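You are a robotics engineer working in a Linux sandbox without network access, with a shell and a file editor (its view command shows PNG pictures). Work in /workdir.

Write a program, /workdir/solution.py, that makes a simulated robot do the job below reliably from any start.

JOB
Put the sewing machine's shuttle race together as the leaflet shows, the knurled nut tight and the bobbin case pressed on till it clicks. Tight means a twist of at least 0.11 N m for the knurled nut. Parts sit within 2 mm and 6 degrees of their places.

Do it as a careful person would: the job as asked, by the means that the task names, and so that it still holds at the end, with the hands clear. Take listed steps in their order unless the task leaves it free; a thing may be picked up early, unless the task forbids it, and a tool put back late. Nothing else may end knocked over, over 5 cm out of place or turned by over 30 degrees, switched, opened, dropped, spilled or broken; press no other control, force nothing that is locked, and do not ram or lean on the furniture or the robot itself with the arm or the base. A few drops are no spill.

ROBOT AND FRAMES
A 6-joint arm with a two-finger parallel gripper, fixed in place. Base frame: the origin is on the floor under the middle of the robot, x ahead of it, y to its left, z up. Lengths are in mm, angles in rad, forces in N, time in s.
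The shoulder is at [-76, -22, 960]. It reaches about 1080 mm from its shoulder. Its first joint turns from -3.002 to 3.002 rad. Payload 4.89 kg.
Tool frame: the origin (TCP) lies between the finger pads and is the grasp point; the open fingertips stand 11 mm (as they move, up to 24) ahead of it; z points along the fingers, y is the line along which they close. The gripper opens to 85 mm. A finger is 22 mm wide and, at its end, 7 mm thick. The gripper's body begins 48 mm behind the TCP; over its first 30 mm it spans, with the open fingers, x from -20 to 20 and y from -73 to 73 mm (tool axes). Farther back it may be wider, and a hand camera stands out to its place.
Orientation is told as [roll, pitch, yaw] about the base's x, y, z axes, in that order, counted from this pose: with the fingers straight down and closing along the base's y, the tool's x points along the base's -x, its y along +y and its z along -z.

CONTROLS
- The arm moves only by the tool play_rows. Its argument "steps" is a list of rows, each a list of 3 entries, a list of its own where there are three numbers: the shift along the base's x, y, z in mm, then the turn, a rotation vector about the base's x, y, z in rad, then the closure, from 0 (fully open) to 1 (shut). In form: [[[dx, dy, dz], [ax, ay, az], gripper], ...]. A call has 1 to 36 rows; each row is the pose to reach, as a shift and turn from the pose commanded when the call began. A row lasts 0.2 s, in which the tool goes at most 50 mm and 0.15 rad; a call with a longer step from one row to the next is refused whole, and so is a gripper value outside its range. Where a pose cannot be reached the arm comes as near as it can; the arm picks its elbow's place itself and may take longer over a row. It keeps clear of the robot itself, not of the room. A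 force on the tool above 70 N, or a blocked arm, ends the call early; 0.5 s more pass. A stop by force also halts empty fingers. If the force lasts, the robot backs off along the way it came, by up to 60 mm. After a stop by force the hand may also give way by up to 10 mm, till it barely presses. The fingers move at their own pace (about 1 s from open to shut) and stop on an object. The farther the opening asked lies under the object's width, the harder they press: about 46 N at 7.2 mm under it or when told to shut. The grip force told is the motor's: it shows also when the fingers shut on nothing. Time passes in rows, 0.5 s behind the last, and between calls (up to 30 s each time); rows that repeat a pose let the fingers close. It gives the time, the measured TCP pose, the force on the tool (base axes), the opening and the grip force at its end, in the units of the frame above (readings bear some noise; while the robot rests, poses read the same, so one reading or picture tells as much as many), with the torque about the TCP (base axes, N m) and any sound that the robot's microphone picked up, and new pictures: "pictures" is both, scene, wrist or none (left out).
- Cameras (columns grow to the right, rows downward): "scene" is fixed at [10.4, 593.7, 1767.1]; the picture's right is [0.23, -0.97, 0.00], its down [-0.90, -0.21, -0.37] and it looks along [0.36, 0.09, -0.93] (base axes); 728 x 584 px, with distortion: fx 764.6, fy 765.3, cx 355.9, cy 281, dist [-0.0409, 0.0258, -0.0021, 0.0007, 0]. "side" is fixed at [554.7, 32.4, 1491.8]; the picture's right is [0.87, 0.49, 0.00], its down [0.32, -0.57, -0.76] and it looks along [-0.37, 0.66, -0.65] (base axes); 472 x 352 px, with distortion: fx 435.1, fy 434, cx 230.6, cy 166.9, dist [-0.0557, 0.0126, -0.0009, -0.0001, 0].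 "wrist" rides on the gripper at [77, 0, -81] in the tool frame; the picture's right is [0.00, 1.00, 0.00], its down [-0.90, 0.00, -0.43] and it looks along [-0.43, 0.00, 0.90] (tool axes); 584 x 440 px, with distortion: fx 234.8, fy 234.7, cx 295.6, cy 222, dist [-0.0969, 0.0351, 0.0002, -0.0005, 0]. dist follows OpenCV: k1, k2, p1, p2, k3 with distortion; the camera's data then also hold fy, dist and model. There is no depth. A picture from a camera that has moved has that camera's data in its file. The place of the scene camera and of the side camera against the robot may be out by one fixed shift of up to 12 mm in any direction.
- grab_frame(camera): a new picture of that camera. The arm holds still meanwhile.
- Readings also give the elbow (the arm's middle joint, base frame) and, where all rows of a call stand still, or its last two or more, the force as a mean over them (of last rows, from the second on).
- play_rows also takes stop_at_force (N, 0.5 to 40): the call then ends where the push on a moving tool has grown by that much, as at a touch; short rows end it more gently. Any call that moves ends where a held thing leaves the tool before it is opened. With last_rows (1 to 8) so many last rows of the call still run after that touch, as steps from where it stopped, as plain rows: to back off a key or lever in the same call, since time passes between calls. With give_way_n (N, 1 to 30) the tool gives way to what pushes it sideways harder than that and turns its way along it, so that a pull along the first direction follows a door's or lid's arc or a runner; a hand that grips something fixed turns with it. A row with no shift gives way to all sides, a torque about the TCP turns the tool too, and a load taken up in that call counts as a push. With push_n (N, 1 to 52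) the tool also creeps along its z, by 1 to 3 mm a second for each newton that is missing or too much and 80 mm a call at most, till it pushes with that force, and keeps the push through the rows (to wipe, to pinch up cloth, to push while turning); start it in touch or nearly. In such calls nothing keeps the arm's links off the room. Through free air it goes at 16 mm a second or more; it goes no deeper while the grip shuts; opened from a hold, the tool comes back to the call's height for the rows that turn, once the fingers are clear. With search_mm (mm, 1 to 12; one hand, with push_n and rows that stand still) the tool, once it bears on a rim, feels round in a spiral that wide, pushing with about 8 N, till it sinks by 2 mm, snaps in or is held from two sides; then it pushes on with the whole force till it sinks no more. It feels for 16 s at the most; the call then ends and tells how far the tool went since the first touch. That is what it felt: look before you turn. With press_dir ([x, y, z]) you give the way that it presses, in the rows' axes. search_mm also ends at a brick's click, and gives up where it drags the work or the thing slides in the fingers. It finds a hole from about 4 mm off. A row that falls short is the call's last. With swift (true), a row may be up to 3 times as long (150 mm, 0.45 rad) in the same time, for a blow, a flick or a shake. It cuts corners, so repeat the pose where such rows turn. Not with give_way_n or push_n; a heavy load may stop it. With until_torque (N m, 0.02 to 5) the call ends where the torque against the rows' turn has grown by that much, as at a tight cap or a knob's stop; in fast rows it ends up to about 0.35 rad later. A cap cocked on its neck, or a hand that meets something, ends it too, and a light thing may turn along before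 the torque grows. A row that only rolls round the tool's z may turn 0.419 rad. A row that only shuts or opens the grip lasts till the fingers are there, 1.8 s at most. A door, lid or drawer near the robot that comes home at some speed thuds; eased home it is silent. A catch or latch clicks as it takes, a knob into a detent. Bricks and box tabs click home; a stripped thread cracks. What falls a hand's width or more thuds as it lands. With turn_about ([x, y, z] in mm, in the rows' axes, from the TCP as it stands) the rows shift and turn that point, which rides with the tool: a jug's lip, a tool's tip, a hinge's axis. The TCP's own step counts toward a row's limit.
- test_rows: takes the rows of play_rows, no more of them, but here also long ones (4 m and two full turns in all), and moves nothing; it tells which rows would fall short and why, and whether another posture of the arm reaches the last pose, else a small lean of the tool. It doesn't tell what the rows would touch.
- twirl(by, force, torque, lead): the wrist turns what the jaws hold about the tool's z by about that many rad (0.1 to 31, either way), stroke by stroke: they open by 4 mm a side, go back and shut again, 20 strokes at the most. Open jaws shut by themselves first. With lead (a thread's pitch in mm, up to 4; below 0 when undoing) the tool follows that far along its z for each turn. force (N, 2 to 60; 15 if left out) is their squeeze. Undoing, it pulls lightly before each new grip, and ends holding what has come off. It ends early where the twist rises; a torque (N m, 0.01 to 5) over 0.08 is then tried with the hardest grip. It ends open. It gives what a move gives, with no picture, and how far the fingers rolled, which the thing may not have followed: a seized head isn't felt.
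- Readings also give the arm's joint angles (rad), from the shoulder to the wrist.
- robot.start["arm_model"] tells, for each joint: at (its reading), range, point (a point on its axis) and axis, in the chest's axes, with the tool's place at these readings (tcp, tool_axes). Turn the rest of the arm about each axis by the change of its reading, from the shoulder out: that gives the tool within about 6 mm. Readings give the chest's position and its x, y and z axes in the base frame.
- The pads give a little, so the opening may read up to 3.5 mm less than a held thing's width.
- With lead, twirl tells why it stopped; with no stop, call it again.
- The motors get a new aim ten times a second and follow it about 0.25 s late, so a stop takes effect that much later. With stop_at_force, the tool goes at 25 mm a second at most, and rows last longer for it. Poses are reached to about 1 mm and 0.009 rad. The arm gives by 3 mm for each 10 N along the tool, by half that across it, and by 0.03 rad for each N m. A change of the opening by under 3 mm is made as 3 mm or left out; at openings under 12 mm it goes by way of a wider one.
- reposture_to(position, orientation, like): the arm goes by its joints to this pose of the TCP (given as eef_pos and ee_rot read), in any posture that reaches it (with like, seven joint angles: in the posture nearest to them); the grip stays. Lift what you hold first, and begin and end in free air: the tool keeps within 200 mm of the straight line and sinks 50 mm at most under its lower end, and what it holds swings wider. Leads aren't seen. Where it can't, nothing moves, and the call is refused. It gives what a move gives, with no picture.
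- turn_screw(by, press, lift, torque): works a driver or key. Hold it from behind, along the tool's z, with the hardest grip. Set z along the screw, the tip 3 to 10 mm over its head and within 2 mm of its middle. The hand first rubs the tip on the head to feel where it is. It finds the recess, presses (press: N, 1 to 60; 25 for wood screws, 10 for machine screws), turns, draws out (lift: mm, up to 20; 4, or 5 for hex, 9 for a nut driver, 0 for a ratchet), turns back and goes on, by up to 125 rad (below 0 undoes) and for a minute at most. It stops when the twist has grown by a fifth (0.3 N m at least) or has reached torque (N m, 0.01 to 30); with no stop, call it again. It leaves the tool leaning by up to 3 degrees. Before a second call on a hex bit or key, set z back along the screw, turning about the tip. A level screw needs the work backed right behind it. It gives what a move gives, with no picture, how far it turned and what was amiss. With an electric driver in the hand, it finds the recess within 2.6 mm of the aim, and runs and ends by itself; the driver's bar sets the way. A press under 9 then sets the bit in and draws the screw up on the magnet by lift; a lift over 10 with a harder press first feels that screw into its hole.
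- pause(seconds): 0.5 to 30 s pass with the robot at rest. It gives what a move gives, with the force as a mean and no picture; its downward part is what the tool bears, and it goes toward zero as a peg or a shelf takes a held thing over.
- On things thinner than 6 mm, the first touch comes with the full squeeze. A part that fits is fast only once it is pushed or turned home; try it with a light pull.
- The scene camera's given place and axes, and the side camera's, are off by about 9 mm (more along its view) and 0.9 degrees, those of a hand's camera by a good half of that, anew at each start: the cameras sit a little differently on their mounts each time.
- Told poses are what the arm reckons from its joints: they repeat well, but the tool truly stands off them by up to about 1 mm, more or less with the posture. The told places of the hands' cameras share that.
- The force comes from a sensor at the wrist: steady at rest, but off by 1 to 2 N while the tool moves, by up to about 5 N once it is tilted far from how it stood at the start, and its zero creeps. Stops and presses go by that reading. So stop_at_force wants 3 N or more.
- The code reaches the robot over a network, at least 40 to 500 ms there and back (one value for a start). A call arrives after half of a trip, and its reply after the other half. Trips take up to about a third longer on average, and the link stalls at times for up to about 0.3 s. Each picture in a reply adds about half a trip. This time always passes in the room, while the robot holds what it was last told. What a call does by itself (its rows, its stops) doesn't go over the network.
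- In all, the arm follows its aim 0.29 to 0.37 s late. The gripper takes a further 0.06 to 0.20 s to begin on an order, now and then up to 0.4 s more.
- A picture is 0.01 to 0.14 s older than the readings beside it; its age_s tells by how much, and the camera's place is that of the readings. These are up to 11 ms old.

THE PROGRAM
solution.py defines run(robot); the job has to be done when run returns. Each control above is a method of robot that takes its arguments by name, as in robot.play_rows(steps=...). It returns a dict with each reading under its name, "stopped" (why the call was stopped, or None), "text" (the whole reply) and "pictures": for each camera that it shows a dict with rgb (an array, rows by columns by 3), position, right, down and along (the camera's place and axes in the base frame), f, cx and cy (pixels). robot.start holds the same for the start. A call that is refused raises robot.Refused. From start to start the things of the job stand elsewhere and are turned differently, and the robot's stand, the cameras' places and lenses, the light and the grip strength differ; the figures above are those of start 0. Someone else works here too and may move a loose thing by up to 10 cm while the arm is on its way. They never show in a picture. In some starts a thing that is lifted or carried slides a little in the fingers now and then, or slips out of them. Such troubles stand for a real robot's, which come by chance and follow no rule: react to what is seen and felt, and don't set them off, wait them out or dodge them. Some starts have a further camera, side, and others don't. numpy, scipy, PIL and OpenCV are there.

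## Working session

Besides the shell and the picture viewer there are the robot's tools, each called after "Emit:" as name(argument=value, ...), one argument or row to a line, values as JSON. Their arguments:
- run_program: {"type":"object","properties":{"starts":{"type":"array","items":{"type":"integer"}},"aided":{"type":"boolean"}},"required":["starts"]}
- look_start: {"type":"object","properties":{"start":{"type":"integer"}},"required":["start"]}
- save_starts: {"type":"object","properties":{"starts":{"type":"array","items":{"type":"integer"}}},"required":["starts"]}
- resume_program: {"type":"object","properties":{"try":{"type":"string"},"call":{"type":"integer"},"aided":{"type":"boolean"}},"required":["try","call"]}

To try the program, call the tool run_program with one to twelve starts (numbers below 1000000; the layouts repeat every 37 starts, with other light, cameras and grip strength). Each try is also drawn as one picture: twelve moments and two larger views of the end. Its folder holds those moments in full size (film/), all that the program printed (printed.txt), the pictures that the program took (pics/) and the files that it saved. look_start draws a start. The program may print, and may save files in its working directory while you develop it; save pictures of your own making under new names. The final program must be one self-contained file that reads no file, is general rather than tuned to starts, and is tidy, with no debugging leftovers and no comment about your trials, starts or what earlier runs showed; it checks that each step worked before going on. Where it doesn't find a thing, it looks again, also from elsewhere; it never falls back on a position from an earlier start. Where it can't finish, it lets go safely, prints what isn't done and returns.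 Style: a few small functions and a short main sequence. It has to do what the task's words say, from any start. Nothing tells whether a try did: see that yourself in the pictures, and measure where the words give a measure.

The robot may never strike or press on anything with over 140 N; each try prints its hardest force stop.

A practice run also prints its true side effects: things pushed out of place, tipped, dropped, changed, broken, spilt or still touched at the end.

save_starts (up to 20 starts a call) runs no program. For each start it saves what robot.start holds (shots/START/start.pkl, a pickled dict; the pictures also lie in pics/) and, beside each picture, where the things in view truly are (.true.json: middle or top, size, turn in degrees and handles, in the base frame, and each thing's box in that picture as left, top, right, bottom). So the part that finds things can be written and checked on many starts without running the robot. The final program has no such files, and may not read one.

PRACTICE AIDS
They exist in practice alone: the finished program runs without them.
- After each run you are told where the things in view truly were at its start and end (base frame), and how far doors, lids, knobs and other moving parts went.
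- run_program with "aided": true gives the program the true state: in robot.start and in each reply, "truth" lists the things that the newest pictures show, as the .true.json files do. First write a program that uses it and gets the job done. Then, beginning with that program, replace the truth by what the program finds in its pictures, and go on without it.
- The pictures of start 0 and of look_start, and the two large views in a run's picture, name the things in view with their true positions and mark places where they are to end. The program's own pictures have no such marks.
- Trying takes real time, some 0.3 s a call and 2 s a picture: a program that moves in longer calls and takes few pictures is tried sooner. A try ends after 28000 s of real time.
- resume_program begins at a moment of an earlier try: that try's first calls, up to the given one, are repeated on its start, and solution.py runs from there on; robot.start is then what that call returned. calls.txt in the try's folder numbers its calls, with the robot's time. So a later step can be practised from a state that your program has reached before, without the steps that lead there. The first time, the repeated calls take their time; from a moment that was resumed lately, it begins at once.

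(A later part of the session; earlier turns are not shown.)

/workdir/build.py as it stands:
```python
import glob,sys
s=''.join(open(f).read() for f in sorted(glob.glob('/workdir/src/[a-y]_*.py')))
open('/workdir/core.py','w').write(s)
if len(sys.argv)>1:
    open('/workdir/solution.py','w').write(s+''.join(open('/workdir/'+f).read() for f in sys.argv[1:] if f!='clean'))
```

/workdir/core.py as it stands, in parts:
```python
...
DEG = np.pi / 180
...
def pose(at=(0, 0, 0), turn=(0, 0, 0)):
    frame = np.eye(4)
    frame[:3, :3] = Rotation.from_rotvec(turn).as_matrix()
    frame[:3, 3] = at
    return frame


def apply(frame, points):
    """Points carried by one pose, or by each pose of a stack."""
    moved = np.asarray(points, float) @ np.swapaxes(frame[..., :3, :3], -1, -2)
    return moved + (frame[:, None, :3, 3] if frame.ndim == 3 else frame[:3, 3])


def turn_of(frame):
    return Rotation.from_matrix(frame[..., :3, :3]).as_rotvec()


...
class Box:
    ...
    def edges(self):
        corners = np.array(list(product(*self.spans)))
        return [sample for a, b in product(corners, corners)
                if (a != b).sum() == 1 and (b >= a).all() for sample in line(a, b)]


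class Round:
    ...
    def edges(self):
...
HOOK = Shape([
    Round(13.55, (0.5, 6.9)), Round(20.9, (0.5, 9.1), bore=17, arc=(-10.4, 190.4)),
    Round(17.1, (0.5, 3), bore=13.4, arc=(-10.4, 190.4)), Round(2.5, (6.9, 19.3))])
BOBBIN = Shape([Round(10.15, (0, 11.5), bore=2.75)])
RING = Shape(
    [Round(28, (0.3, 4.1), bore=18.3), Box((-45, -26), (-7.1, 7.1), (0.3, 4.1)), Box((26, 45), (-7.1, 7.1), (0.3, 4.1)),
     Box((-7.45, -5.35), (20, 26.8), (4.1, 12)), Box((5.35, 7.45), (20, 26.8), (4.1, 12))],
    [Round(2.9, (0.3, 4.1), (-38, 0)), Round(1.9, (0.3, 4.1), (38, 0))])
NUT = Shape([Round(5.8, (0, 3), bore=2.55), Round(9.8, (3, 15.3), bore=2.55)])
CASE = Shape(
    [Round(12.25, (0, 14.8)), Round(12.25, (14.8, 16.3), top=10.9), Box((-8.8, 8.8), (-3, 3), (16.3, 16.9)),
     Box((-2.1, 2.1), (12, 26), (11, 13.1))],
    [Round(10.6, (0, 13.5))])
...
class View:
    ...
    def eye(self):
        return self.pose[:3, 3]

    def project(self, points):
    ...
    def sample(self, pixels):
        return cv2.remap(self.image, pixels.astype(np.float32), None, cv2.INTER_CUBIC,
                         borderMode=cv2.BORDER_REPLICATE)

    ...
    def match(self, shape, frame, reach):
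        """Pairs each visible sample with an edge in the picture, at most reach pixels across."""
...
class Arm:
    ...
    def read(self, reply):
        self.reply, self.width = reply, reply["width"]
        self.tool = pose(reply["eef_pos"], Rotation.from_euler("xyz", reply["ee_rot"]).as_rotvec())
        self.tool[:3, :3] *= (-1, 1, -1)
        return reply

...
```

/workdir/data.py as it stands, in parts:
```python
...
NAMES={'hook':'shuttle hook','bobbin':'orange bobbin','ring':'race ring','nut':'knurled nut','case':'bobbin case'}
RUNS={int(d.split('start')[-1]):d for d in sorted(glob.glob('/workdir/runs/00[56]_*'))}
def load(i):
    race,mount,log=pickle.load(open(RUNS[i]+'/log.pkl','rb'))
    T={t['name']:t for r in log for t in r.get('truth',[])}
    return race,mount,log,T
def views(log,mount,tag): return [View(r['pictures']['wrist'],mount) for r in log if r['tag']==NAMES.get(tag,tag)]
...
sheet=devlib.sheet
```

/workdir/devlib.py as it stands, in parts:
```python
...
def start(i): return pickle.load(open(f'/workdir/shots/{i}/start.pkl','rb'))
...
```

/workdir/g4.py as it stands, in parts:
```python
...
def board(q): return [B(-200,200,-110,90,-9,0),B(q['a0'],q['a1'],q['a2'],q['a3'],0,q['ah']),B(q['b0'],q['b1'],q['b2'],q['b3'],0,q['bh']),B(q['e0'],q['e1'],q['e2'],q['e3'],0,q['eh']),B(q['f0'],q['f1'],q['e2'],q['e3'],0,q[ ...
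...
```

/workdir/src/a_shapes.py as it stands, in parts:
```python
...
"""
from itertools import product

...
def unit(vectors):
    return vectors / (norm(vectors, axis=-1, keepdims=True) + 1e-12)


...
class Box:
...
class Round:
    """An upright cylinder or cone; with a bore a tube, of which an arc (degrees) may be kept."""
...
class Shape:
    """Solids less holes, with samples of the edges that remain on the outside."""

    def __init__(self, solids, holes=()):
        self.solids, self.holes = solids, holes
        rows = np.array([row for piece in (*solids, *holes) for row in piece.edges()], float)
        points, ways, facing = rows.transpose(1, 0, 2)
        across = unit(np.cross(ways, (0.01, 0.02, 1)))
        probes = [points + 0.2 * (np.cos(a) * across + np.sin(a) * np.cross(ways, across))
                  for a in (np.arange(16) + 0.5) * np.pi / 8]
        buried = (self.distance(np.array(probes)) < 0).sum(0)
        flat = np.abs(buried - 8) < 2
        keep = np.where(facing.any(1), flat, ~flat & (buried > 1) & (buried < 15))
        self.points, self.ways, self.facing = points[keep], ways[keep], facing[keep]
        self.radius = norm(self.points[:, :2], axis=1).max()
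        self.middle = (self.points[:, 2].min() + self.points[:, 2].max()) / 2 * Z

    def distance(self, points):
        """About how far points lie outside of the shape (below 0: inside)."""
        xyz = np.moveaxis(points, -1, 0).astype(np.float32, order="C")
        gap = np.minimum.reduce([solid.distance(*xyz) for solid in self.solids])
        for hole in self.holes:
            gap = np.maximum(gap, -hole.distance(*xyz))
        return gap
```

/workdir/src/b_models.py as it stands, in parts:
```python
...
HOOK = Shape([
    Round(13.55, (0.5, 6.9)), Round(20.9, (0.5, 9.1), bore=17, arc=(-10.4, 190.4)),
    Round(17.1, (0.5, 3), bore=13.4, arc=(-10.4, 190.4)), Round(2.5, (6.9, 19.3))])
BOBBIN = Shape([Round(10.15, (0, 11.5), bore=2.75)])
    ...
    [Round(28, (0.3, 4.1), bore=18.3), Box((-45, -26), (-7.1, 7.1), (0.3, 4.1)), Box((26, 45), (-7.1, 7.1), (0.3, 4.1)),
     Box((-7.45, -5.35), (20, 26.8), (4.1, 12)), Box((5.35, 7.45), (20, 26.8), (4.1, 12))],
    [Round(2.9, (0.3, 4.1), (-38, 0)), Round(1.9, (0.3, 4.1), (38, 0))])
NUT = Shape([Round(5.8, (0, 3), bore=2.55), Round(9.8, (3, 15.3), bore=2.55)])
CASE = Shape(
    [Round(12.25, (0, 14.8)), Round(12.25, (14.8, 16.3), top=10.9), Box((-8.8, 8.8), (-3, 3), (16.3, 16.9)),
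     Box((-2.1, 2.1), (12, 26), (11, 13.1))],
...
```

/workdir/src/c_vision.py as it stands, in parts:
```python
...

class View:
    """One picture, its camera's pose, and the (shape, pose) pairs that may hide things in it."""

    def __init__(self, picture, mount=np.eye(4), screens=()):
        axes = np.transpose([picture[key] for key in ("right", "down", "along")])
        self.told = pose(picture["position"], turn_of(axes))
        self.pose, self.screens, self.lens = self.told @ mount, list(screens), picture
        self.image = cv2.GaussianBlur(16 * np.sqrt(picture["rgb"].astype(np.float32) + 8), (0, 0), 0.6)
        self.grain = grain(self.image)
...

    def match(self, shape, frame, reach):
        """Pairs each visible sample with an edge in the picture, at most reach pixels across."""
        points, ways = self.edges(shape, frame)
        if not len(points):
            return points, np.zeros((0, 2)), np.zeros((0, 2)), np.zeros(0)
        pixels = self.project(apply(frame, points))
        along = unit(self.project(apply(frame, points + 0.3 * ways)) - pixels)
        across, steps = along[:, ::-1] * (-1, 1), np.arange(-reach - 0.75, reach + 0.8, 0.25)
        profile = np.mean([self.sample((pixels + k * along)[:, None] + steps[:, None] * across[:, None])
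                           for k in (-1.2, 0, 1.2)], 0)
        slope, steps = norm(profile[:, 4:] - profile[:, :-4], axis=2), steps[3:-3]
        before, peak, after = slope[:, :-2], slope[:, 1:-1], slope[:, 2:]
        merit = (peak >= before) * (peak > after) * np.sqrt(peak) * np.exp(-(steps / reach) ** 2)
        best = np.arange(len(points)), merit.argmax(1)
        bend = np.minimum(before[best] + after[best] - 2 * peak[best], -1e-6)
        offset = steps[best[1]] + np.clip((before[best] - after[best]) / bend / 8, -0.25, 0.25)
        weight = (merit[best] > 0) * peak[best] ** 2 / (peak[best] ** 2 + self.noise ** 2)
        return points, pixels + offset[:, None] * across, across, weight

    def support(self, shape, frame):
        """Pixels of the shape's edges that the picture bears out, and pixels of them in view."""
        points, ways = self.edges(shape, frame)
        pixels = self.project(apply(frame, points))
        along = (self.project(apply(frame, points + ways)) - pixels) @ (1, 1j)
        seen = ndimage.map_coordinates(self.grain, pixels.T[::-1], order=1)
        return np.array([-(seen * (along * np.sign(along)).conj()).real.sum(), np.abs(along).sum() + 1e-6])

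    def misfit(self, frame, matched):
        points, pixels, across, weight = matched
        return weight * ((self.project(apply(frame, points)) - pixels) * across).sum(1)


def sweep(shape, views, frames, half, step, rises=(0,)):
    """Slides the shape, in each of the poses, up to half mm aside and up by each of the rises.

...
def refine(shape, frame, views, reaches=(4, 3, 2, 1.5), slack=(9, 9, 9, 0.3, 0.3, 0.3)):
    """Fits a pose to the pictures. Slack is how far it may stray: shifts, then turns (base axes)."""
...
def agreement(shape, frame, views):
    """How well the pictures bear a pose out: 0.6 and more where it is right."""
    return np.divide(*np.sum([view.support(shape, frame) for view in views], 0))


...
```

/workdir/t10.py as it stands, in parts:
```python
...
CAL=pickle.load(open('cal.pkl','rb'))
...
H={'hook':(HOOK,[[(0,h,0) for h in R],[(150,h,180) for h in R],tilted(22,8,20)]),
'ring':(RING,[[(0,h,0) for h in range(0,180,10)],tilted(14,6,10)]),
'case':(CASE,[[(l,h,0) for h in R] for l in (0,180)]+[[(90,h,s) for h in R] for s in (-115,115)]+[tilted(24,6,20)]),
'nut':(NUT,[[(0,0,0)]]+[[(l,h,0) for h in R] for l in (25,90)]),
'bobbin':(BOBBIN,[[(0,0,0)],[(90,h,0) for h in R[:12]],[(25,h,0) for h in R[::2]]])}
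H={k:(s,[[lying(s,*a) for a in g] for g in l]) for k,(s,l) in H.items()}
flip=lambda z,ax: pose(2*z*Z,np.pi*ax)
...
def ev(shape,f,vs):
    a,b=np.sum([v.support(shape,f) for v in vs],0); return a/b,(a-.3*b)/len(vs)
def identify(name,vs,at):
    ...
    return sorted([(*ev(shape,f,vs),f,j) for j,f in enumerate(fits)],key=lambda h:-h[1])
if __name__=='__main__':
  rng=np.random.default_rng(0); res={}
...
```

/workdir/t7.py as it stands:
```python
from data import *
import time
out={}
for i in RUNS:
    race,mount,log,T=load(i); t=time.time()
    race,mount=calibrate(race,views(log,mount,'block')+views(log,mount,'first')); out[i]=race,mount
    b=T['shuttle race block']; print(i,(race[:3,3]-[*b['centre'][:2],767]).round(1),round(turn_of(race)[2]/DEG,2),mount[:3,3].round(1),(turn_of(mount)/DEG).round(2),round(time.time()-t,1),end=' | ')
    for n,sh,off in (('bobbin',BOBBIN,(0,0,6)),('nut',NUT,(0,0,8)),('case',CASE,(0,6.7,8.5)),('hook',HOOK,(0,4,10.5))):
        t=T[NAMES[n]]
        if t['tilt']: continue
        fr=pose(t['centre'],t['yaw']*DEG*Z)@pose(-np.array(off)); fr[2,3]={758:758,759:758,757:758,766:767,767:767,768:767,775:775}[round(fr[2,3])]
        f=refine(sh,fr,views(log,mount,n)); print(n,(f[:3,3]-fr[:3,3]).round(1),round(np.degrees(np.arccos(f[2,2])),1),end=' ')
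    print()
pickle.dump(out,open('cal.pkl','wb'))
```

```bash
cd /workdir && cat > t4.py <<'E'
from t10 import *
F={**pickle.load(open('fits0.pkl','rb')),**pickle.load(open('fits1.pkl','rb'))}
ims=[]
for n,z,half,c in (('hook',9.1,24,(0,0)),('ring',12,14,(0,22)),('case',13,22,(0,6)),('case',16.5,16,(0,0)),('hook',3,24,(0,0)),('ring',4.1,50,(0,0))):
    acc=[]
    for i in RUNS:
        race,mount,log,T=load(i); race,mount=CAL[i]; t=T[NAMES[n]]; f=F[i,n]
        if f[2,2]<0 and n=='ring' and i!=0: f=f@flip(2.2,X if abs((np.arctan2(f[1,0],f[0,0])/DEG-t['yaw']+180)%360-180)<90 else Y)
        if f[2,2]<.9 or (t['tilt'] and n!='ring'): continue
        if n!='ring': f=pose(f[:3,3],t['yaw']*DEG*Z)
        g=(np.arange(600)-299.5)/300*half; G=np.stack([*np.meshgrid(c[0]+g,c[1]-g),np.full((600,600),z)],-1)
        for v in views(log,mount,n):
            im=v.sample(v.project(apply(f,G))); e=np.sqrt((cv2.Sobel(im,-1,1,0)**2+cv2.Sobel(im,-1,0,1)**2).sum(2)); acc.append(e/(e+np.percentile(e,90)))
    a=np.mean(acc,0); a=cv2.cvtColor(((a-a.min())/np.ptp(a)*255).astype(np.uint8),cv2.COLOR_GRAY2BGR)
    P=H[n][0].points; P=P[np.abs(P[:,2]-z)<.45]
    for p in P: cv2.circle(a,(int(((p[0]-c[0])/half*300+299.5)*16),int(((c[1]-p[1])/half*300+299.5)*16)),24,(0,0,255),-1,cv2.LINE_AA,4)
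    ims.append(a)
cv2.imwrite(f'v/a.png',sheet(ims,3))
E
python3 t4.py
```

```text
(no output)
```

View /workdir/v/a.png

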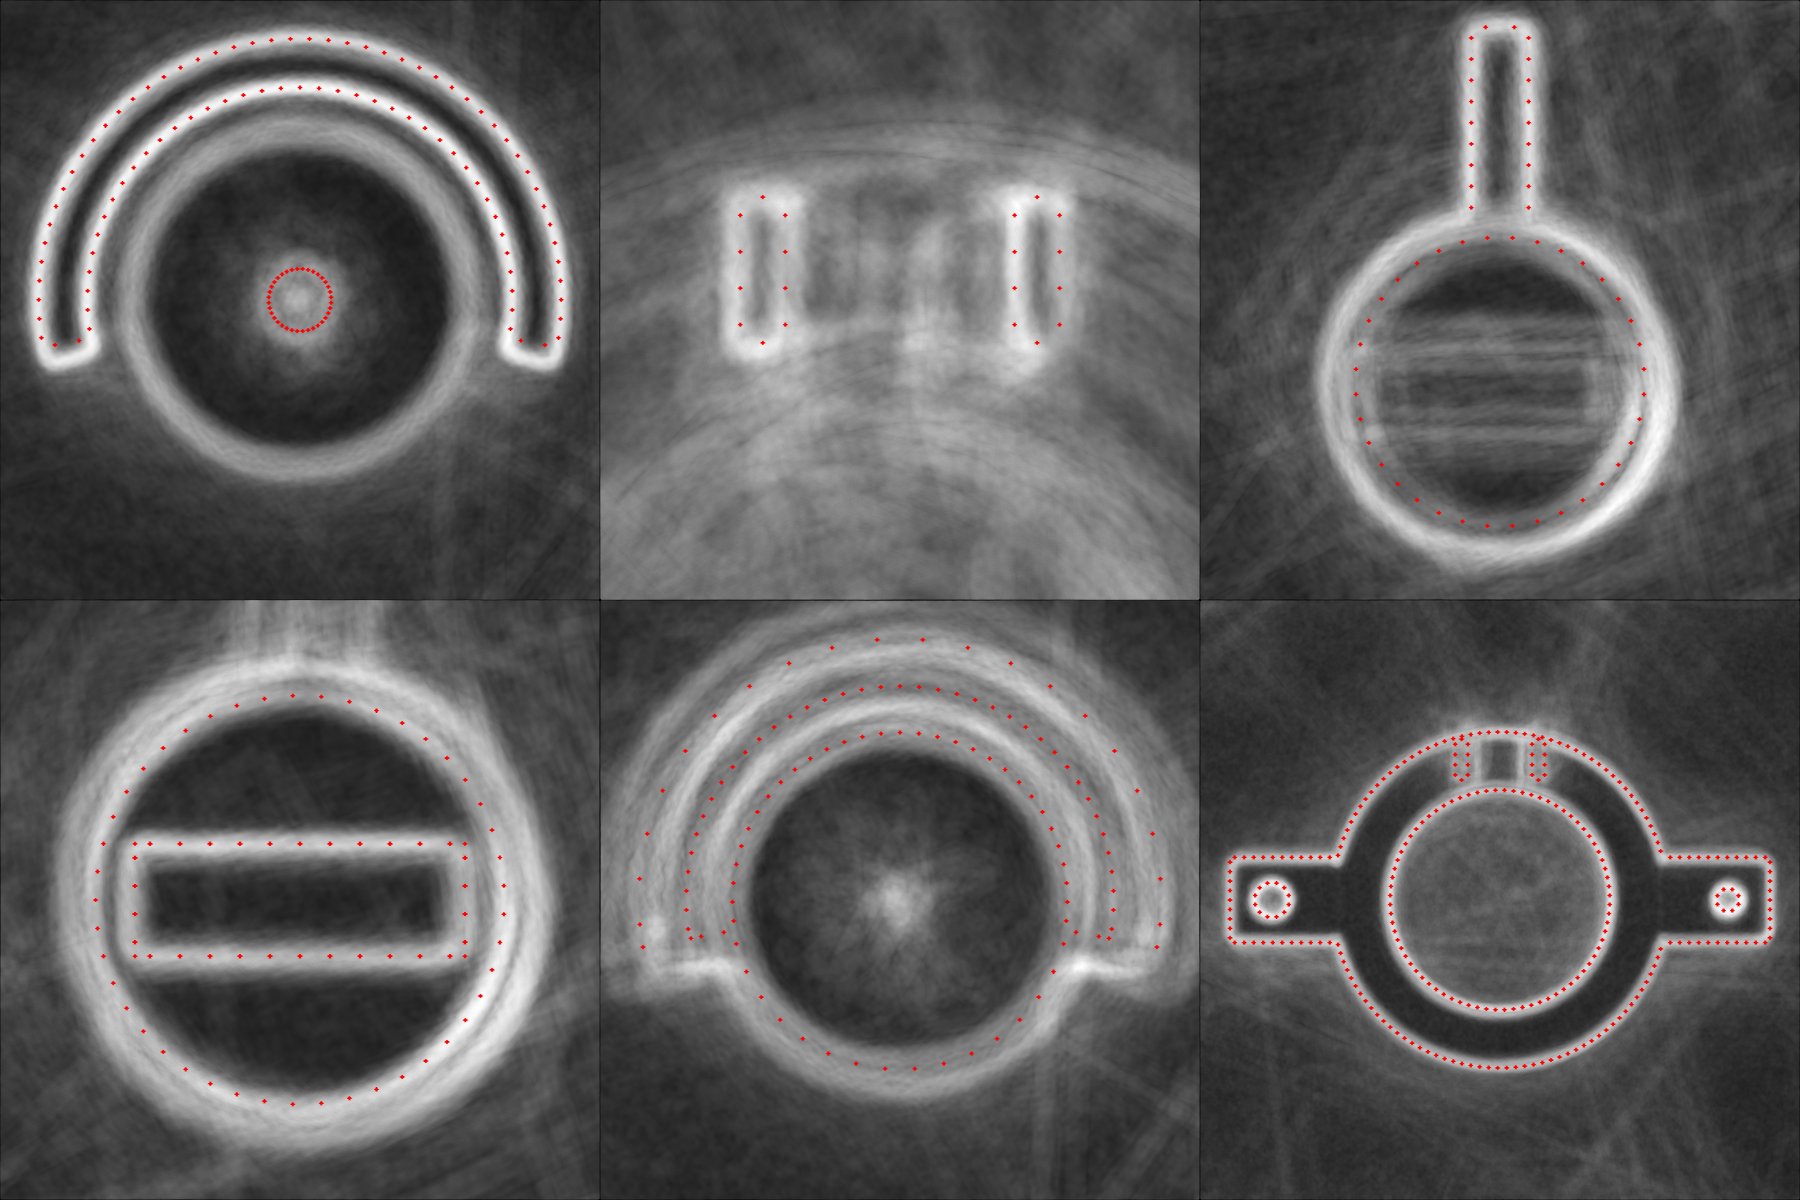

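```bash
cd /workdir && python3 - <<'E'
s=open('src/b_models.py').read()
s=s.replace("bore=17, arc=(-10.4, 190.4)","bore=17, arc=(-14.5, 194.5)").replace("bore=13.4, arc=(-10.4, 190.4)","bore=13.4, arc=(-17, 197)")
s=s.replace("Box((-7.45, -5.35), (20, 26.8), (4.1, 12)), Box((5.35, 7.45), (20, 26.8), (4.1, 12))]","Box((-7.45, -5.35), (20, 27), (4.1, 12)), Box((5.35, 7.45), (20, 27), (4.1, 12)),\n     Box((-7.45, -3.3), (20, 27), (4.1, 4.6)), Box((3.3, 7.45), (20, 27), (4.1, 4.6))]")
s=s.replace("Round(1.9, (0.3, 4.1), (38, 0))","Round(2.1, (0.3, 4.1), (38, 0))")
s=s.replace("Box((-8.8, 8.8), (-3, 3), (16.3, 16.9))","Box((-8.7, 8.7), (-3, 3), (16.3, 16.9))")
open('src/b_models.py','w').write(s)
s=open('src/a_shapes.py').read()
s=s.replace("""        flat = np.abs(buried - 8) < 2
        keep = np.where(facing.any(1), flat, ~flat & (buried > 1) & (buried < 15))""","""        keep = np.where(facing.any(1), np.abs(buried - 8) < 2, (buried > 1) & (buried < 7))""")
s=s.replace("with samples of the edges that remain on the outside","with samples of the edges that jut out")
open('src/a_shapes.py','w').write(s)
s=open('t10.py').read()
s=s.replace("(a-.3*b)","(a-.22*b)")
open('t10.py','w').write(s)
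E
python3 build.py; python3 t7.py | cut -c1-75;  export OMP_NUM_THREADS=1; (python3 t10.py 0 > o0.txt & python3 t10.py 1 > o1.txt; wait); cat o0.txt o1.txt
```

```text
0 [-0.1  0.6 -0.2] -44.83 [-0.5  7.   7. ] [ 0.18  0.23 -0.13] 1.1 | bobbin
1 [0.2 0.3 0.2] -89.95 [-0.9  3.6 -4.9] [ 0.21 -0.1   0.48] 1.1 | bobbin [ 
10 [ 0.2 -0.7  0.3] -44.84 [-5.1  2.2  5.2] [-0.14  0.34 -0.21] 1.1 | bobbi
13 [0.2 0.3 0.9] -44.86 [ -2.1  -2.5 -15.3] [0.25 0.05 0.21] 1.1 | bobbin [
15 [-0.1  1.1 -0.5] -89.91 [-2.   1.5 -1.7] [ 0.28 -0.32  0.21] 1.1 | bobbi
17 [0.8 0.6 0.4] -44.75 [-1.  -4.  -6.7] [ 0.18  0.34 -0.09] 1.1 | bobbin [
18 [ 0.3 -0.5 -0.2] -45.05 [-0.2  1.  -5.2] [ 0.29 -0.12 -0.06] 1.1 | bobbi
2 [ 1.3 -0.2  0. ] -44.79 [  3.    0.8 -11.4] [ 0.2   0.25 -0.1 ] 1.1 | bob
23 [ 0.1 -0.3  1.1] -44.94 [ -8.9   0.1 -12.3] [0.29 0.21 0.14] 1.1 | bobbi
24 [-0.1 -0.   0.9] -44.78 [-1.3 -2.4  0.6] [-0.4   0.07 -0.27] 1.1 | bobbi
30 [-0.2 -0.5 -0.1] -44.85 [ 1.1 -0.8 -1.9] [-0.06  0.55  0.53] 1.0 | bobbi
31 [0.8 0.1 0. ] -44.87 [-0.4  2.  -6.7] [ 0.46 -0.09 -0.39] 1.1 | bobbin [
34 [-0.3 -0.4 -0.6] -44.97 [  2.5  -1.5 -11.2] [ 0.17 -0.12  0.02] 1.1 | bo
 0 |h 0.69 193/ 91@6   d1.3 t 26/26  y  -1|r 0.63 285/285@10  d7.3 t170/10  y 180|c 0.65 203/111@180 d0.8 t  2/0   y  -0|n 0.74  72/ 63@176 d0.2 t  4/0  |b 0.62  59/  1@84  d1.4 t  1/0   6
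10 |h 0.69 192/ 82@19  d2.0 t  0/0   y  -0|r 0.71 346/336@172 d1.4 t  8/8   y  -0|c 0.69 219/104@21  d0.6 t  0/0   y  -0|n 0.64  48/ 33@90  d2.2 t 90/90 |b 0.67  65/  4@87  d0.7 t  2/0   6
15 |h 0.68 175/ 34@155 d1.4 t 17/17  y  -0|r 0.55 182/178@169 d1.9 t 12/17  y   0|c 0.69 202/172@1   d1.5 t  1/0   y   0|n 0.51  35/ 25@85  d1.5 t 90/90 |b 0.82  81/ 12@88  d1.2 t  2/0   6
18 |h 0.67 154/130@1   d0.9 t  2/0   y  -1|r 0.67 287/277@161 d1.2 t 19/20  y   0|c 0.63 154/116@19  d0.7 t  1/0   y  -0|n 0.79  84/ 71@176 d1.0 t  4/0  |b 0.78  76/ 13@90  d0.7 t  4/0   5
23 |h 0.63 115/ 27@152 d2.4 t 20/21  y  -1|r 0.60 232/227@9   d6.3 t171/10  y   0|c 0.77 216/125@179 d1.3 t  1/0   y   1|n 0.69  65/ 52@170 d1.6 t  7/0  |b 0.71  63/ 11@83  d2.2 t  1/0   5
30 |h 0.77 199/123@5   d1.0 t 19/19  y  -1|r 0.71 306/304@11  d6.6 t170/10  y   0|c 0.72 216/122@180 d1.1 t  1/0   y   1|n 0.47  31/ 23@174 d1.0 t  5/0  |b 0.68  62/ 42@20  d0.3 t  4/0   5
34 |h 0.74 180/ 50@159 d1.5 t  1/0   y   0|r 0.70 308/301@171 d0.6 t  9/9   y   0|c 0.59 134/119@179 d1.9 t  2/180 y 179|n 0.64  59/ 51@177 d0.9 t  4/0  |b 0.66  56/  3@98  d1.4 t  2/0   6
 1 |h 0.68 151/ 35@155 d1.4 t  1/0   y  -0|r 0.71 330/318@173 d1.2 t  8/7   y  -0|c 0.62 147/ 59@180 d1.1 t  1/0   y  -0|n 0.72  72/ 56@177 d0.5 t  2/0  |b 0.70  65/  6@82  d1.0 t  3/0   6
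13 |h 0.75 180/ 91@17  d1.8 t  0/0   y   1|r 0.57 211/210@10  d6.1 t171/9   y  -1|c 0.60 130/ 81@6   d1.2 t 26/26  y   0|n 0.63  49/ 38@18  d1.4 t  4/0  |b 0.64  52/  1@85  d1.9 t  4/0   6
17 |h 0.64 138/ 85@23  d1.5 t  1/0   y   1|r 0.58 237/229@168 d1.7 t 12/14  y   0|c 0.58 101/ 72@90  d1.3 t 90/90  y   0|n 0.65  61/ 50@178 d0.7 t  0/0  |b 0.66  59/  6@90  d2.0 t  5/0   6
 2 |h 0.68 169/ 82@23  d1.0 t  2/0   y  -1|r 0.70 307/287@165 d1.5 t 15/15  y   0|c 0.61 153/136@180 d2.3 t  1/180 y 180|n 0.73  60/ 52@176 d1.2 t  3/0  |b 0.64  54/  3@95  d1.2 t  2/0   6
24 |h 0.76 204/ 44@156 d2.1 t  0/0   y  -0|r 0.67 319/313@180 d1.5 t  1/0   y  -0|c 0.63 159/141@179 d3.3 t  0/180 y-178|n 0.62  52/ 43@176 d1.7 t  4/0  |b 0.68  64/  6@86  d1.5 t  2/0   6
31 |h 0.79 203/ 46@153 d1.1 t  1/0   y  -1|r 0.71 301/291@169 d5.4 t169/11  y   0|c 0.63  97/ 90@90  d4.5 t 93/90  y 179|n 0.62  59/ 53@15  d0.7 t  3/0  |b 0.71  65/ 44@17  d1.0 t  1/0   5
```

```bash
cd /workdir && cat > t11.py <<'E'
from t10 import *
def sup2(v,shape,frame,sig=0.8):
    points,ways=v.edges(shape,frame)
    if not len(points): return np.array([0,1e-6])
    px=v.project(apply(frame,points)); along=(v.project(apply(frame,points+ways))-px)@(1,1j)
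    _,hit,across,w=v.match(shape,frame,2)
    seen=-(ndimage.map_coordinates(v.grain,hit.T[::-1],order=1)*(np.sign(along)**2).conj()).real
    L=np.abs(along)*1.5
    z=px@(1,1j); d=(z[:,None]-z)*np.sign(along).conj()[:,None]
    dens=(np.exp(-.5*(d.real/2.5)**2-.5*(d.imag/1.0)**2)*L*np.maximum((np.sign(along)[:,None]**2*np.sign(along).conj()**2).real,0)).sum(1)/(2.5*2.507)
    L=L/np.maximum(dens,1)
    return np.array([(L*seen*(w>0)*np.exp(-(norm(hit-px,axis=1)/sig)**2/2)).sum(),L.sum()])
if __name__=='__main__':
  import os
  if not os.path.exists('cands.pkl'):
    rng=np.random.default_rng(0); res={}
    for i in RUNS:
        race,mount,log,T=load(i); race,mount=CAL[i]
        for name in ('ring','case','nut'):
            vs=views(log,mount,name); t=T[NAMES[name]]; at=np.array([*t['centre'][:2]+rng.uniform(-8,8,2),race[2,3]])
            res[i,name]=[h[2] for h in identify(name,vs,at)]
    pickle.dump(res,open('cands.pkl','wb'))
  res=pickle.load(open('cands.pkl','rb'))
  for i in RUNS:
    race,mount,log,T=load(i); race,mount=CAL[i]; s=f'{i:2d} '
    for name in ('ring','case','nut'):
        vs=views(log,mount,name); t=T[NAMES[name]]; off={'hook':(0,4,10.5),'case':(0,6.7,8.5),'nut':(0,0,8)}.get(name,(0,0,6))
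        good=[];bad=[]
        for f in res[i,name]:
            ok=abs(np.arccos(f[2,2])/DEG-t['tilt'])<20 and (name=='nut' and (t['tilt']==0 or norm(apply(f,off)-t['centre'])<2.5 and f[:2,2]@res[i,name][0][:2,2]>0) or name!='nut' and abs((np.arctan2(f[1,0],f[0,0])/DEG-t['yaw']+180)%360-180)<20)
            (good if ok else bad).append(np.sum([sup2(v,H[name][0],f) for v in vs],0)/3)
        s+=f'| {name[0]} {max(a/b for a,b in good):.2f}/{max(a/b for a,b in bad):.2f} '
        for lam in (.1,.2,.3,.4): s+=f'{max(a-lam*b for a,b in good)-max(a-lam*b for a,b in bad):4.0f}'
    print(s)
E
python3 t11.py
```

```text
 0 | r 0.51/0.54   17   6  -4 -14| c 0.55/0.47   63  55  48  40| n 0.52/0.40    2   8  15  21
 1 | r 0.62/0.65   24  15   7  -2| c 0.55/0.41   68  63  58  53| n 0.55/0.35   19  25  32  39
10 | r 0.61/0.64   24  14   4  -5| c 0.60/0.48   90  81  73  64| n 0.56/0.46   16  15  15  14
13 | r 0.50/0.53    9   1  -8 -17| c 0.55/0.42   56  52  48  44| n 0.52/0.36   10  16  21  27
15 | r 0.44/0.43   26  21  16  10| c 0.63/0.55   35  34  34  33| n 0.48/0.38   16  16  16  17
17 | r 0.44/0.52  -35 -43 -52 -60| c 0.48/0.24   74  76  77  78| n 0.44/0.34    4  10  16  23
18 | r 0.38/0.55 -118-126-133-140| c 0.50/0.47   39  32  25  18| n 0.52/0.41   -2   5  11  18
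 2 | r 0.63/0.64   34  27  19  12| c 0.62/0.43   40  46  52  58| n 0.55/0.39    7  13  18  24
23 | r 0.53/0.56   15   6  -3 -11| c 0.65/0.55   63  57  52  46| n 0.51/0.34   15  21  27  33
24 | r 0.61/0.65   20  11   1  -8| c 0.69/0.50   33  40  46  53| n 0.52/0.37    9  15  21  28
30 | r 0.60/0.63   27  17   8  -1| c 0.64/0.53   72  66  61  56| n 0.45/0.32    7  13  19  24
31 | r 0.52/0.66  -60 -70 -80 -91| c 0.51/0.51    2   1   1  -0| n 0.50/0.33   16  22  29  35
34 | r 0.56/0.60   17   8  -1  -9| c 0.63/0.44   33  39  45  51| n 0.47/0.35    5  11  18  24
```

```bash
cd /workdir && python3 - <<'E'
s=open('src/c_vision.py').read()
a=s.index('    def match(self'); b=s.index('    def misfit(self')
s=s[:a]+'''    def match(self, shape, frame, reach):
        """Pairs each visible sample with an edge in the picture, at most reach pixels across.

        Gives the samples, the pixels found, the edges' run in the picture and the pairs' weights.
        """
        points, ways = self.edges(shape, frame)
        pixels = self.project(apply(frame, points))
        run = 1.5 * (self.project(apply(frame, points + ways)) - pixels)
        if not len(points):
            return points, pixels, run, np.zeros(0)
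        across, steps = square_to(run), np.arange(-reach - 0.75, reach + 0.8, 0.25)
        profile = np.mean([self.sample((pixels + k * unit(run))[:, None] + steps[:, None] * across[:, None])
                           for k in (-1.2, 0, 1.2)], 0)
        slope, steps = norm(profile[:, 4:] - profile[:, :-4], axis=2), steps[3:-3]
        before, peak, after = slope[:, :-2], slope[:, 1:-1], slope[:, 2:]
        merit = (peak >= before) * (peak > after) * np.sqrt(peak) * np.exp(-(steps / reach) ** 2)
        best = np.arange(len(points)), merit.argmax(1)
        bend = np.minimum(before[best] + after[best] - 2 * peak[best], -1e-6)
        offset = steps[best[1]] + np.clip((before[best] - after[best]) / bend / 8, -0.25, 0.25)
        weight = (merit[best] > 0) * peak[best] ** 2 / (peak[best] ** 2 + self.noise ** 2)
        return points, pixels + offset[:, None] * across, run, weight

    def support(self, shape, frame):
        """Pixels of the shape's edges that the picture bears out, and pixels of them in view."""
        points, found, run, weight = self.match(shape, frame, 2)
        pixels, length, way = self.project(apply(frame, points)), norm(run, axis=1), unit(run) @ (1, 1j)
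        apart = ((pixels[:, None] - pixels) @ (1, 1j)) * way.conj()
        alike = np.maximum(((way[:, None] * way.conj()) ** 2).real, 0)
        length /= np.maximum((np.exp(-apart.real ** 2 / 12 - apart.imag ** 2 / 2) * alike) @ length / 6.2, 1)
        seen = -(ndimage.map_coordinates(self.grain, found.T[::-1], order=1) * way.conj() ** 2).real
        seen *= (weight > 0) * np.exp(-0.8 * norm(found - pixels, axis=1) ** 2)
        return np.array([seen @ length, length.sum() + 1e-6])

'''+s[b:]
s=s.replace('''        points, pixels, across, weight = matched
        return weight * ((self.project(apply(frame, points)) - pixels) * across).sum(1)''','''        points, pixels, run, weight = matched
        return weight * ((self.project(apply(frame, points)) - pixels) * square_to(run)).sum(1)

    def yellowness(self, centre):
        """About 0.6 on brass, 0.25 on wood and 0 on steel."""
        pixels = self.project(centre + np.array(list(product((-4, 0, 4), repeat=3))))
        red, green, blue = np.median((self.sample(pixels[None])[0] / 16) ** 2, 0)
        return (green - blue) / red''')
s=s.replace('''class View:''','''def square_to(runs):
    return unit(runs)[:, ::-1] * (-1, 1)


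class View:''')
s=s.replace("0.6 and more where it is right","0.45 and more where it is right")
open('src/c_vision.py','w').write(s)
E
cat > src/c_wparts.py <<'E'


# ---------------------------------------------------------------- the loose parts

def attitudes(shape, leans, headings=range(0, 360, 15), spins=(0,)):
    """Poses of a shape that rests on level ground with its middle over the origin (degrees)."""
    frames = [pose(turn=h * DEG * Z) @ pose(turn=lean * DEG * X) @ pose(turn=spin * DEG * Z)
              for lean, h, spin in product(leans, headings, spins)]
    for frame in frames:
        frame[:3, 3] = -apply(frame, shape.middle) * (1, 1, 0) - apply(frame, shape.points)[:, 2].min() * Z
    return frames


def flipped(height, axis):
    return pose(2 * height * Z, np.pi * axis)


@dataclass(eq=False)
class Part:
    name: str
    shape: Shape
    lies: list    # groups of attitudes in which it may be found
    twins: list   # turns of it that look much alike
    keyed: bool   # whether it has to face one way on its seat


AROUND, ASKEW = range(0, 360, 20), range(0, 360, 60)
hook = Part("shuttle hook", HOOK,
            [attitudes(HOOK, [0]), attitudes(HOOK, [22], ASKEW, AROUND), attitudes(HOOK, [150], spins=[180])],
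            [pose(turn=a * Z) for a in (-0.25, -0.1, 0.1, 0.25)], True)
bobbin = Part("bobbin", BOBBIN,
              [attitudes(BOBBIN, [0], [0]), attitudes(BOBBIN, [25], ASKEW), attitudes(BOBBIN, [90])], [], False)
ring = Part("race ring", RING,
            [attitudes(RING, [0], range(0, 180, 10)), attitudes(RING, [14], ASKEW, range(0, 180, 10))],
            [pose(turn=np.pi * Z), flipped(2.2, X), flipped(2.2, Y)], True)
nut = Part("knurled nut", NUT,
           [attitudes(NUT, [0], [0]), attitudes(NUT, [25], ASKEW), attitudes(NUT, [90])], [flipped(9.15, X)], False)
case = Part("bobbin case", CASE,
            [attitudes(CASE, [0]), attitudes(CASE, [24], ASKEW, AROUND), attitudes(CASE, [180]),
             attitudes(CASE, [90], spins=[-115, 115])], [flipped(8, Y)], True)
NUDGES = [pose(turn=0.1 * axis) for axis in (X, -X, Y, -Y)] + [pose(2.5 * Z), pose(-2.5 * Z)]


def merit(part, frame, views):
    """Rewards edges that are borne out, and a little the right side up."""
    seen, due = np.mean([view.support(part.shape, frame) for view in views], 0)
    return seen - 0.2 * due + 4 * frame[2, 2]


def identify(part, views, ground):
    """The pose that fits the views best, of all that the part may have near a point of the board."""
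    def best_of(frames, reaches):
        return max((refine(part.shape, frame, views, reaches) for frame in frames),
                   key=lambda frame: merit(part, frame, views))

    starts = [frame for group in part.lies for _, frame in
              sweep(part.shape, views, pose(ground) @ group, 22, 1, np.arange(-12, 25, 2.5))[:3]]
    best = best_of(starts, (4, 3, 2, 1.5))
    for changes in (NUDGES, part.twins, NUDGES, part.twins):
        best = best_of([best] + [best @ change for change in changes], (2.5, 1.5, 1.5))
    return best
E
sed -i 's/^from itertools import product/from dataclasses import dataclass\nfrom itertools import product/' src/a_shapes.py
python3 build.py; cat > t10.py <<'E'
from data import *
import time,sys
CAL=pickle.load(open('cal.pkl','rb'))
PARTS=dict(hook=hook,ring=ring,case=case,nut=nut,bobbin=bobbin)
OFF={'hook':(0,4,10.5),'case':(0,6.7,8.5),'nut':(0,0,8),'ring':(0,0,6),'bobbin':(0,0,6)}
if __name__=='__main__':
  rng=np.random.default_rng(1); res={}
  for i in list(RUNS)[int(sys.argv[1])::2]:
    race,mount,log,T=load(i); race,mount=CAL[i]; t0=time.time(); s=f'{i:2d} '
    for name,part in PARTS.items():
        vs=views(log,mount,name); t=T[NAMES[name]]; at=np.array([*t['centre'][:2]+rng.uniform(-8,8,2),race[2,3]])
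        f=identify(part,vs,at)
        yaw=f" y{(np.arctan2(f[1,0],f[0,0])/DEG-t['yaw']+180)%360-180:4.0f}" if part.keyed else f" Y{np.mean([v.yellowness(apply(f,part.shape.middle)) for v in vs]):5.2f}"
        s+=f"|{name[:1]} {agreement(part.shape,f,vs):.2f} d{norm(apply(f,OFF[name])-t['centre']):.1f} t{np.arccos(f[2,2])/DEG:3.0f}/{t['tilt']:<3d}"+yaw
        res[i,name]=f
    print(s,round(time.time()-t0),flush=True)
  pickle.dump(res,open(f'fits{sys.argv[1]}.pkl','wb'))
E
export OMP_NUM_THREADS=1; (python3 t10.py 0 > o0.txt & python3 t10.py 1 > o1.txt; wait); cat o0.txt o1.txt
```

```text
 0 |h 0.62 d1.3 t 26/26  y   0|r 0.51 d1.0 t 10/10  y  -0|c 0.54 d0.8 t  2/0   y   0|n 0.52 d0.2 t  4/0   Y 0.51|b 0.58 d1.4 t  1/0   Y 0.08 11
10 |h 0.67 d2.1 t  0/0   y  -0|r 0.60 d1.3 t  8/8   y  -0|c 0.60 d0.6 t  0/0   y  -0|n 0.56 d2.2 t 90/90  Y 0.52|b 0.63 d0.7 t  2/0   Y 0.11 11
15 |h 0.65 d1.4 t 17/17  y  -0|r 0.68 d1.3 t 17/17  y  -0|c 0.63 d1.5 t  1/0   y   0|n 0.47 d1.1 t 88/90  Y 0.51|b 0.78 d1.1 t  2/0   Y 0.12 11
18 |h 0.60 d0.9 t  1/0   y  -0|r 0.55 d1.0 t 19/20  y  -0|c 0.50 d0.6 t  1/0   y  -0|n 0.52 d1.3 t 14/0   Y 0.51|b 0.69 d0.8 t  5/0   Y 0.09 10
23 |h 0.59 d2.5 t 20/21  y  -1|r 0.53 d1.5 t  9/10  y   1|c 0.64 d1.4 t  1/0   y   1|n 0.50 d1.1 t 11/0   Y 0.48|b 0.64 d2.2 t  1/0   Y 0.06 11
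30 |h 0.74 d1.0 t 19/19  y  -0|r 0.61 d1.4 t 10/10  y   0|c 0.64 d1.1 t  0/0   y   0|n 0.45 d1.1 t  6/0   Y 0.48|b 0.71 d0.3 t  1/0   Y 0.03 11
34 |h 0.68 d1.5 t  1/0   y   0|r 0.56 d0.6 t  9/9   y   0|c 0.56 d1.8 t179/180 y -12|n 0.48 d1.0 t  5/0   Y 0.49|b 0.58 d1.4 t  3/0   Y 0.07 11
 1 |h 0.66 d1.4 t  1/0   y  -0|r 0.62 d1.2 t  7/7   y  -0|c 0.55 d1.1 t  1/0   y  -0|n 0.54 d0.4 t  3/0   Y 0.48|b 0.65 d1.0 t  3/0   Y 0.09 12
13 |h 0.73 d1.8 t  0/0   y   1|r 0.51 d2.1 t 10/9   y  -0|c 0.55 d1.2 t 26/26  y   0|n 0.53 d1.5 t  4/0   Y 0.50|b 0.62 d1.8 t  4/0   Y 0.05 12
17 |h 0.61 d1.5 t  0/0   y   1|r 0.51 d1.5 t 13/14  y   0|c 0.47 d1.3 t 90/90  y  -0|n 0.47 d0.7 t  0/0   Y 0.52|b 0.59 d2.0 t  5/0   Y 0.14 11
 2 |h 0.65 d0.8 t  0/0   y  -0|r 0.63 d1.5 t 15/15  y   0|c 0.61 d1.5 t180/180 y  -1|n 0.55 d1.2 t  2/0   Y 0.49|b 0.61 d1.1 t  2/0   Y 0.04 11
24 |h 0.73 d2.1 t  0/0   y  -0|r 0.63 d1.4 t  0/0   y   0|c 0.69 d1.2 t179/180 y   0|n 0.51 d1.7 t  4/0   Y 0.51|b 0.67 d1.4 t  3/0   Y 0.07 11
31 |h 0.75 d1.1 t  1/0   y  -1|r 0.64 d1.1 t 11/11  y   0|c 0.54 d0.9 t 91/90  y   4|n 0.50 d0.5 t  6/0   Y 0.50|b 0.69 d1.2 t  2/0   Y 0.04 11
```

```bash
cd /workdir && cat > t4.py <<'E'
from t10 import *
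for i in list(RUNS)[:6]:
    race,mount,log,T=load(i); E=np.array([inv(r['tool'])@View(r['pictures']['wrist']).told for r in log]); print(i,E[:,:3,3].mean(0).round(2),E[:,:3,3].std(0).round(2),turn_of(E).mean(0).round(4),turn_of(E).std(0).round(4))
ims=[]
for i in (0,1):
    s=devlib.start(i); ims.append(s['pictures']['scene']['rgb'][...,::-1])
cv2.imwrite('v/a.png',np.hstack([cv2.resize(im,(900,722)) for im in ims]))
E
python3 t4.py
```

```text
0 [ 77.     0.22 -80.62] [0.47 0.41 0.19] [-0.3483 -0.3483  1.5423] [0.0008 0.001  0.0007]
1 [ 76.73   0.27 -80.96] [0.28 0.24 0.24] [-0.3494 -0.3495  1.5428] [0.0012 0.0014 0.0008]
10 [ 7.728e+01 -7.000e-02 -8.086e+01] [0.28 0.47 0.27] [-0.3486 -0.3494  1.5424] [0.001  0.0009 0.0007]
13 [ 76.32   0.19 -80.  ] [0.38 0.25 0.18] [-0.3492 -0.3489  1.5429] [0.0007 0.0007 0.0007]
15 [ 77.03   0.3  -80.95] [0.46 0.29 0.17] [-0.3493 -0.349   1.5429] [0.0008 0.0011 0.0007]
17 [ 76.74   0.14 -80.91] [0.36 0.35 0.15] [-0.3486 -0.3496  1.5424] [0.0015 0.0007 0.0006]
```

View /workdir/v/a.png

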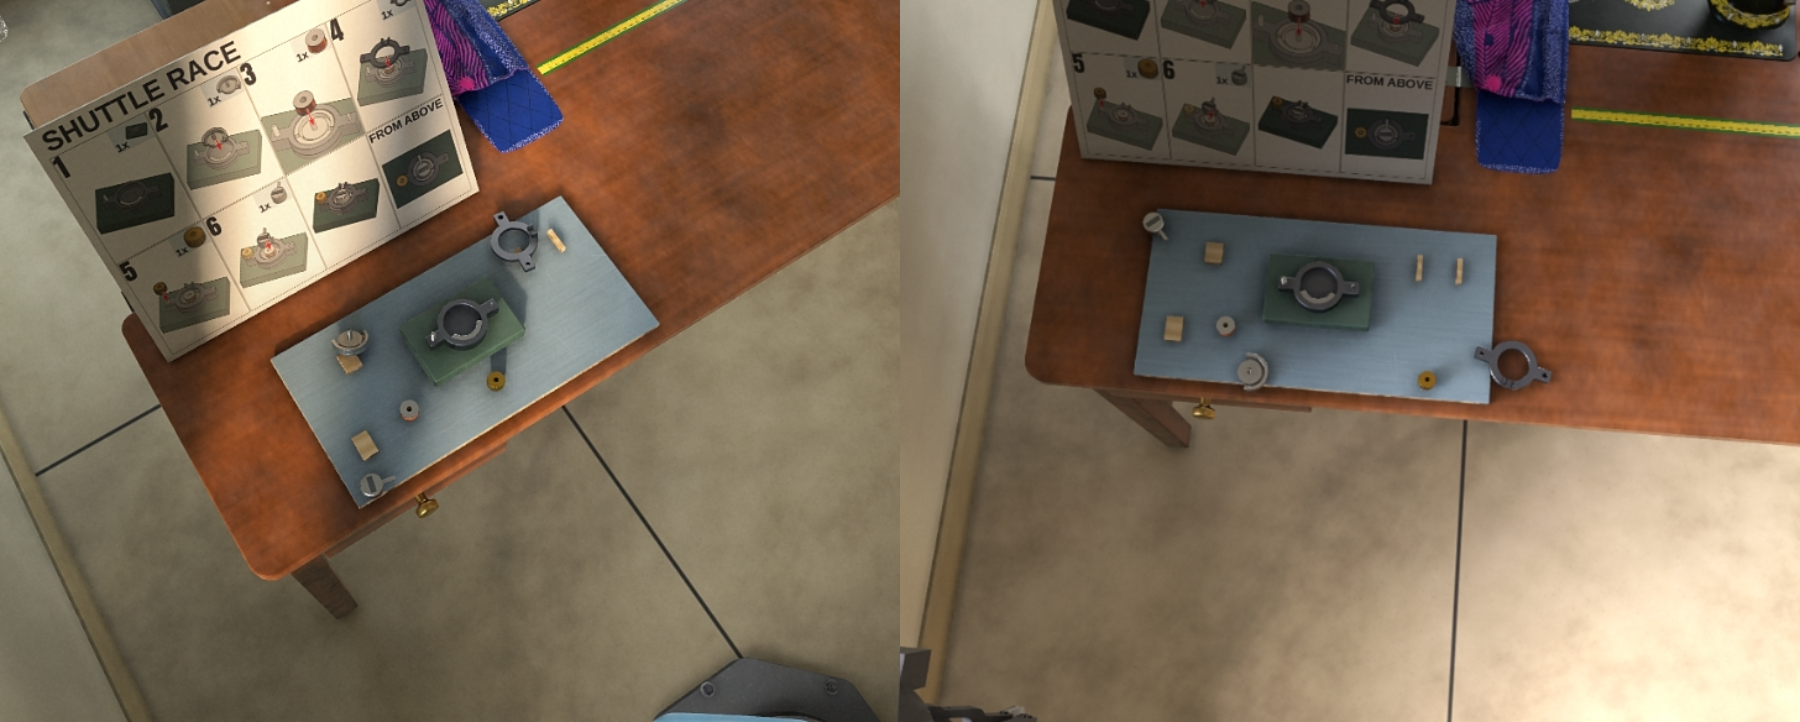

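```bash
cd /workdir && df -h . | tail -1; du -sh runs; ls runs/006_start1/pics | head -8; ls runs/006_start1/pics | wc -l; python3 - <<'E'
from t10 import *
race,mount,log,T=load(1); s=devlib.start(1); v=View(s['pictures']['scene']); L=v.lens
for u,w in ((950-900,400),(985-900,200)):
    d=v.pose[:3,:3]@[(u/1.236-L['cx'])/L['f'],(w/1.236-L['cy'])/L['f'],1]; p=v.eye+d*(-v.eye[2]/d[2]); print(apply(inv(race),p))
print({k:v for k,v in s.items() if k not in('pictures','arm_model','text')}.keys())
E
```

```text
/dev/vda        252G  2.1G   80G   3% /
526M	runs
000_scene.json
000_scene.png
000_side.json
000_side.png
000_wrist.json
000_wrist.png
003_wrist.json
003_wrist.png
52
[-747.25757623  -24.89402488 -767.80938138]
[-755.7024549   401.15585062 -767.98738294]
dict_keys(['stopped', 'clock', 'eef_pos', 'ee_rot', 'wrist_force', 'moment', 'width', 'grip_force', 'joint angles', 'elbow', 'chest position', 'chest axes'])
```

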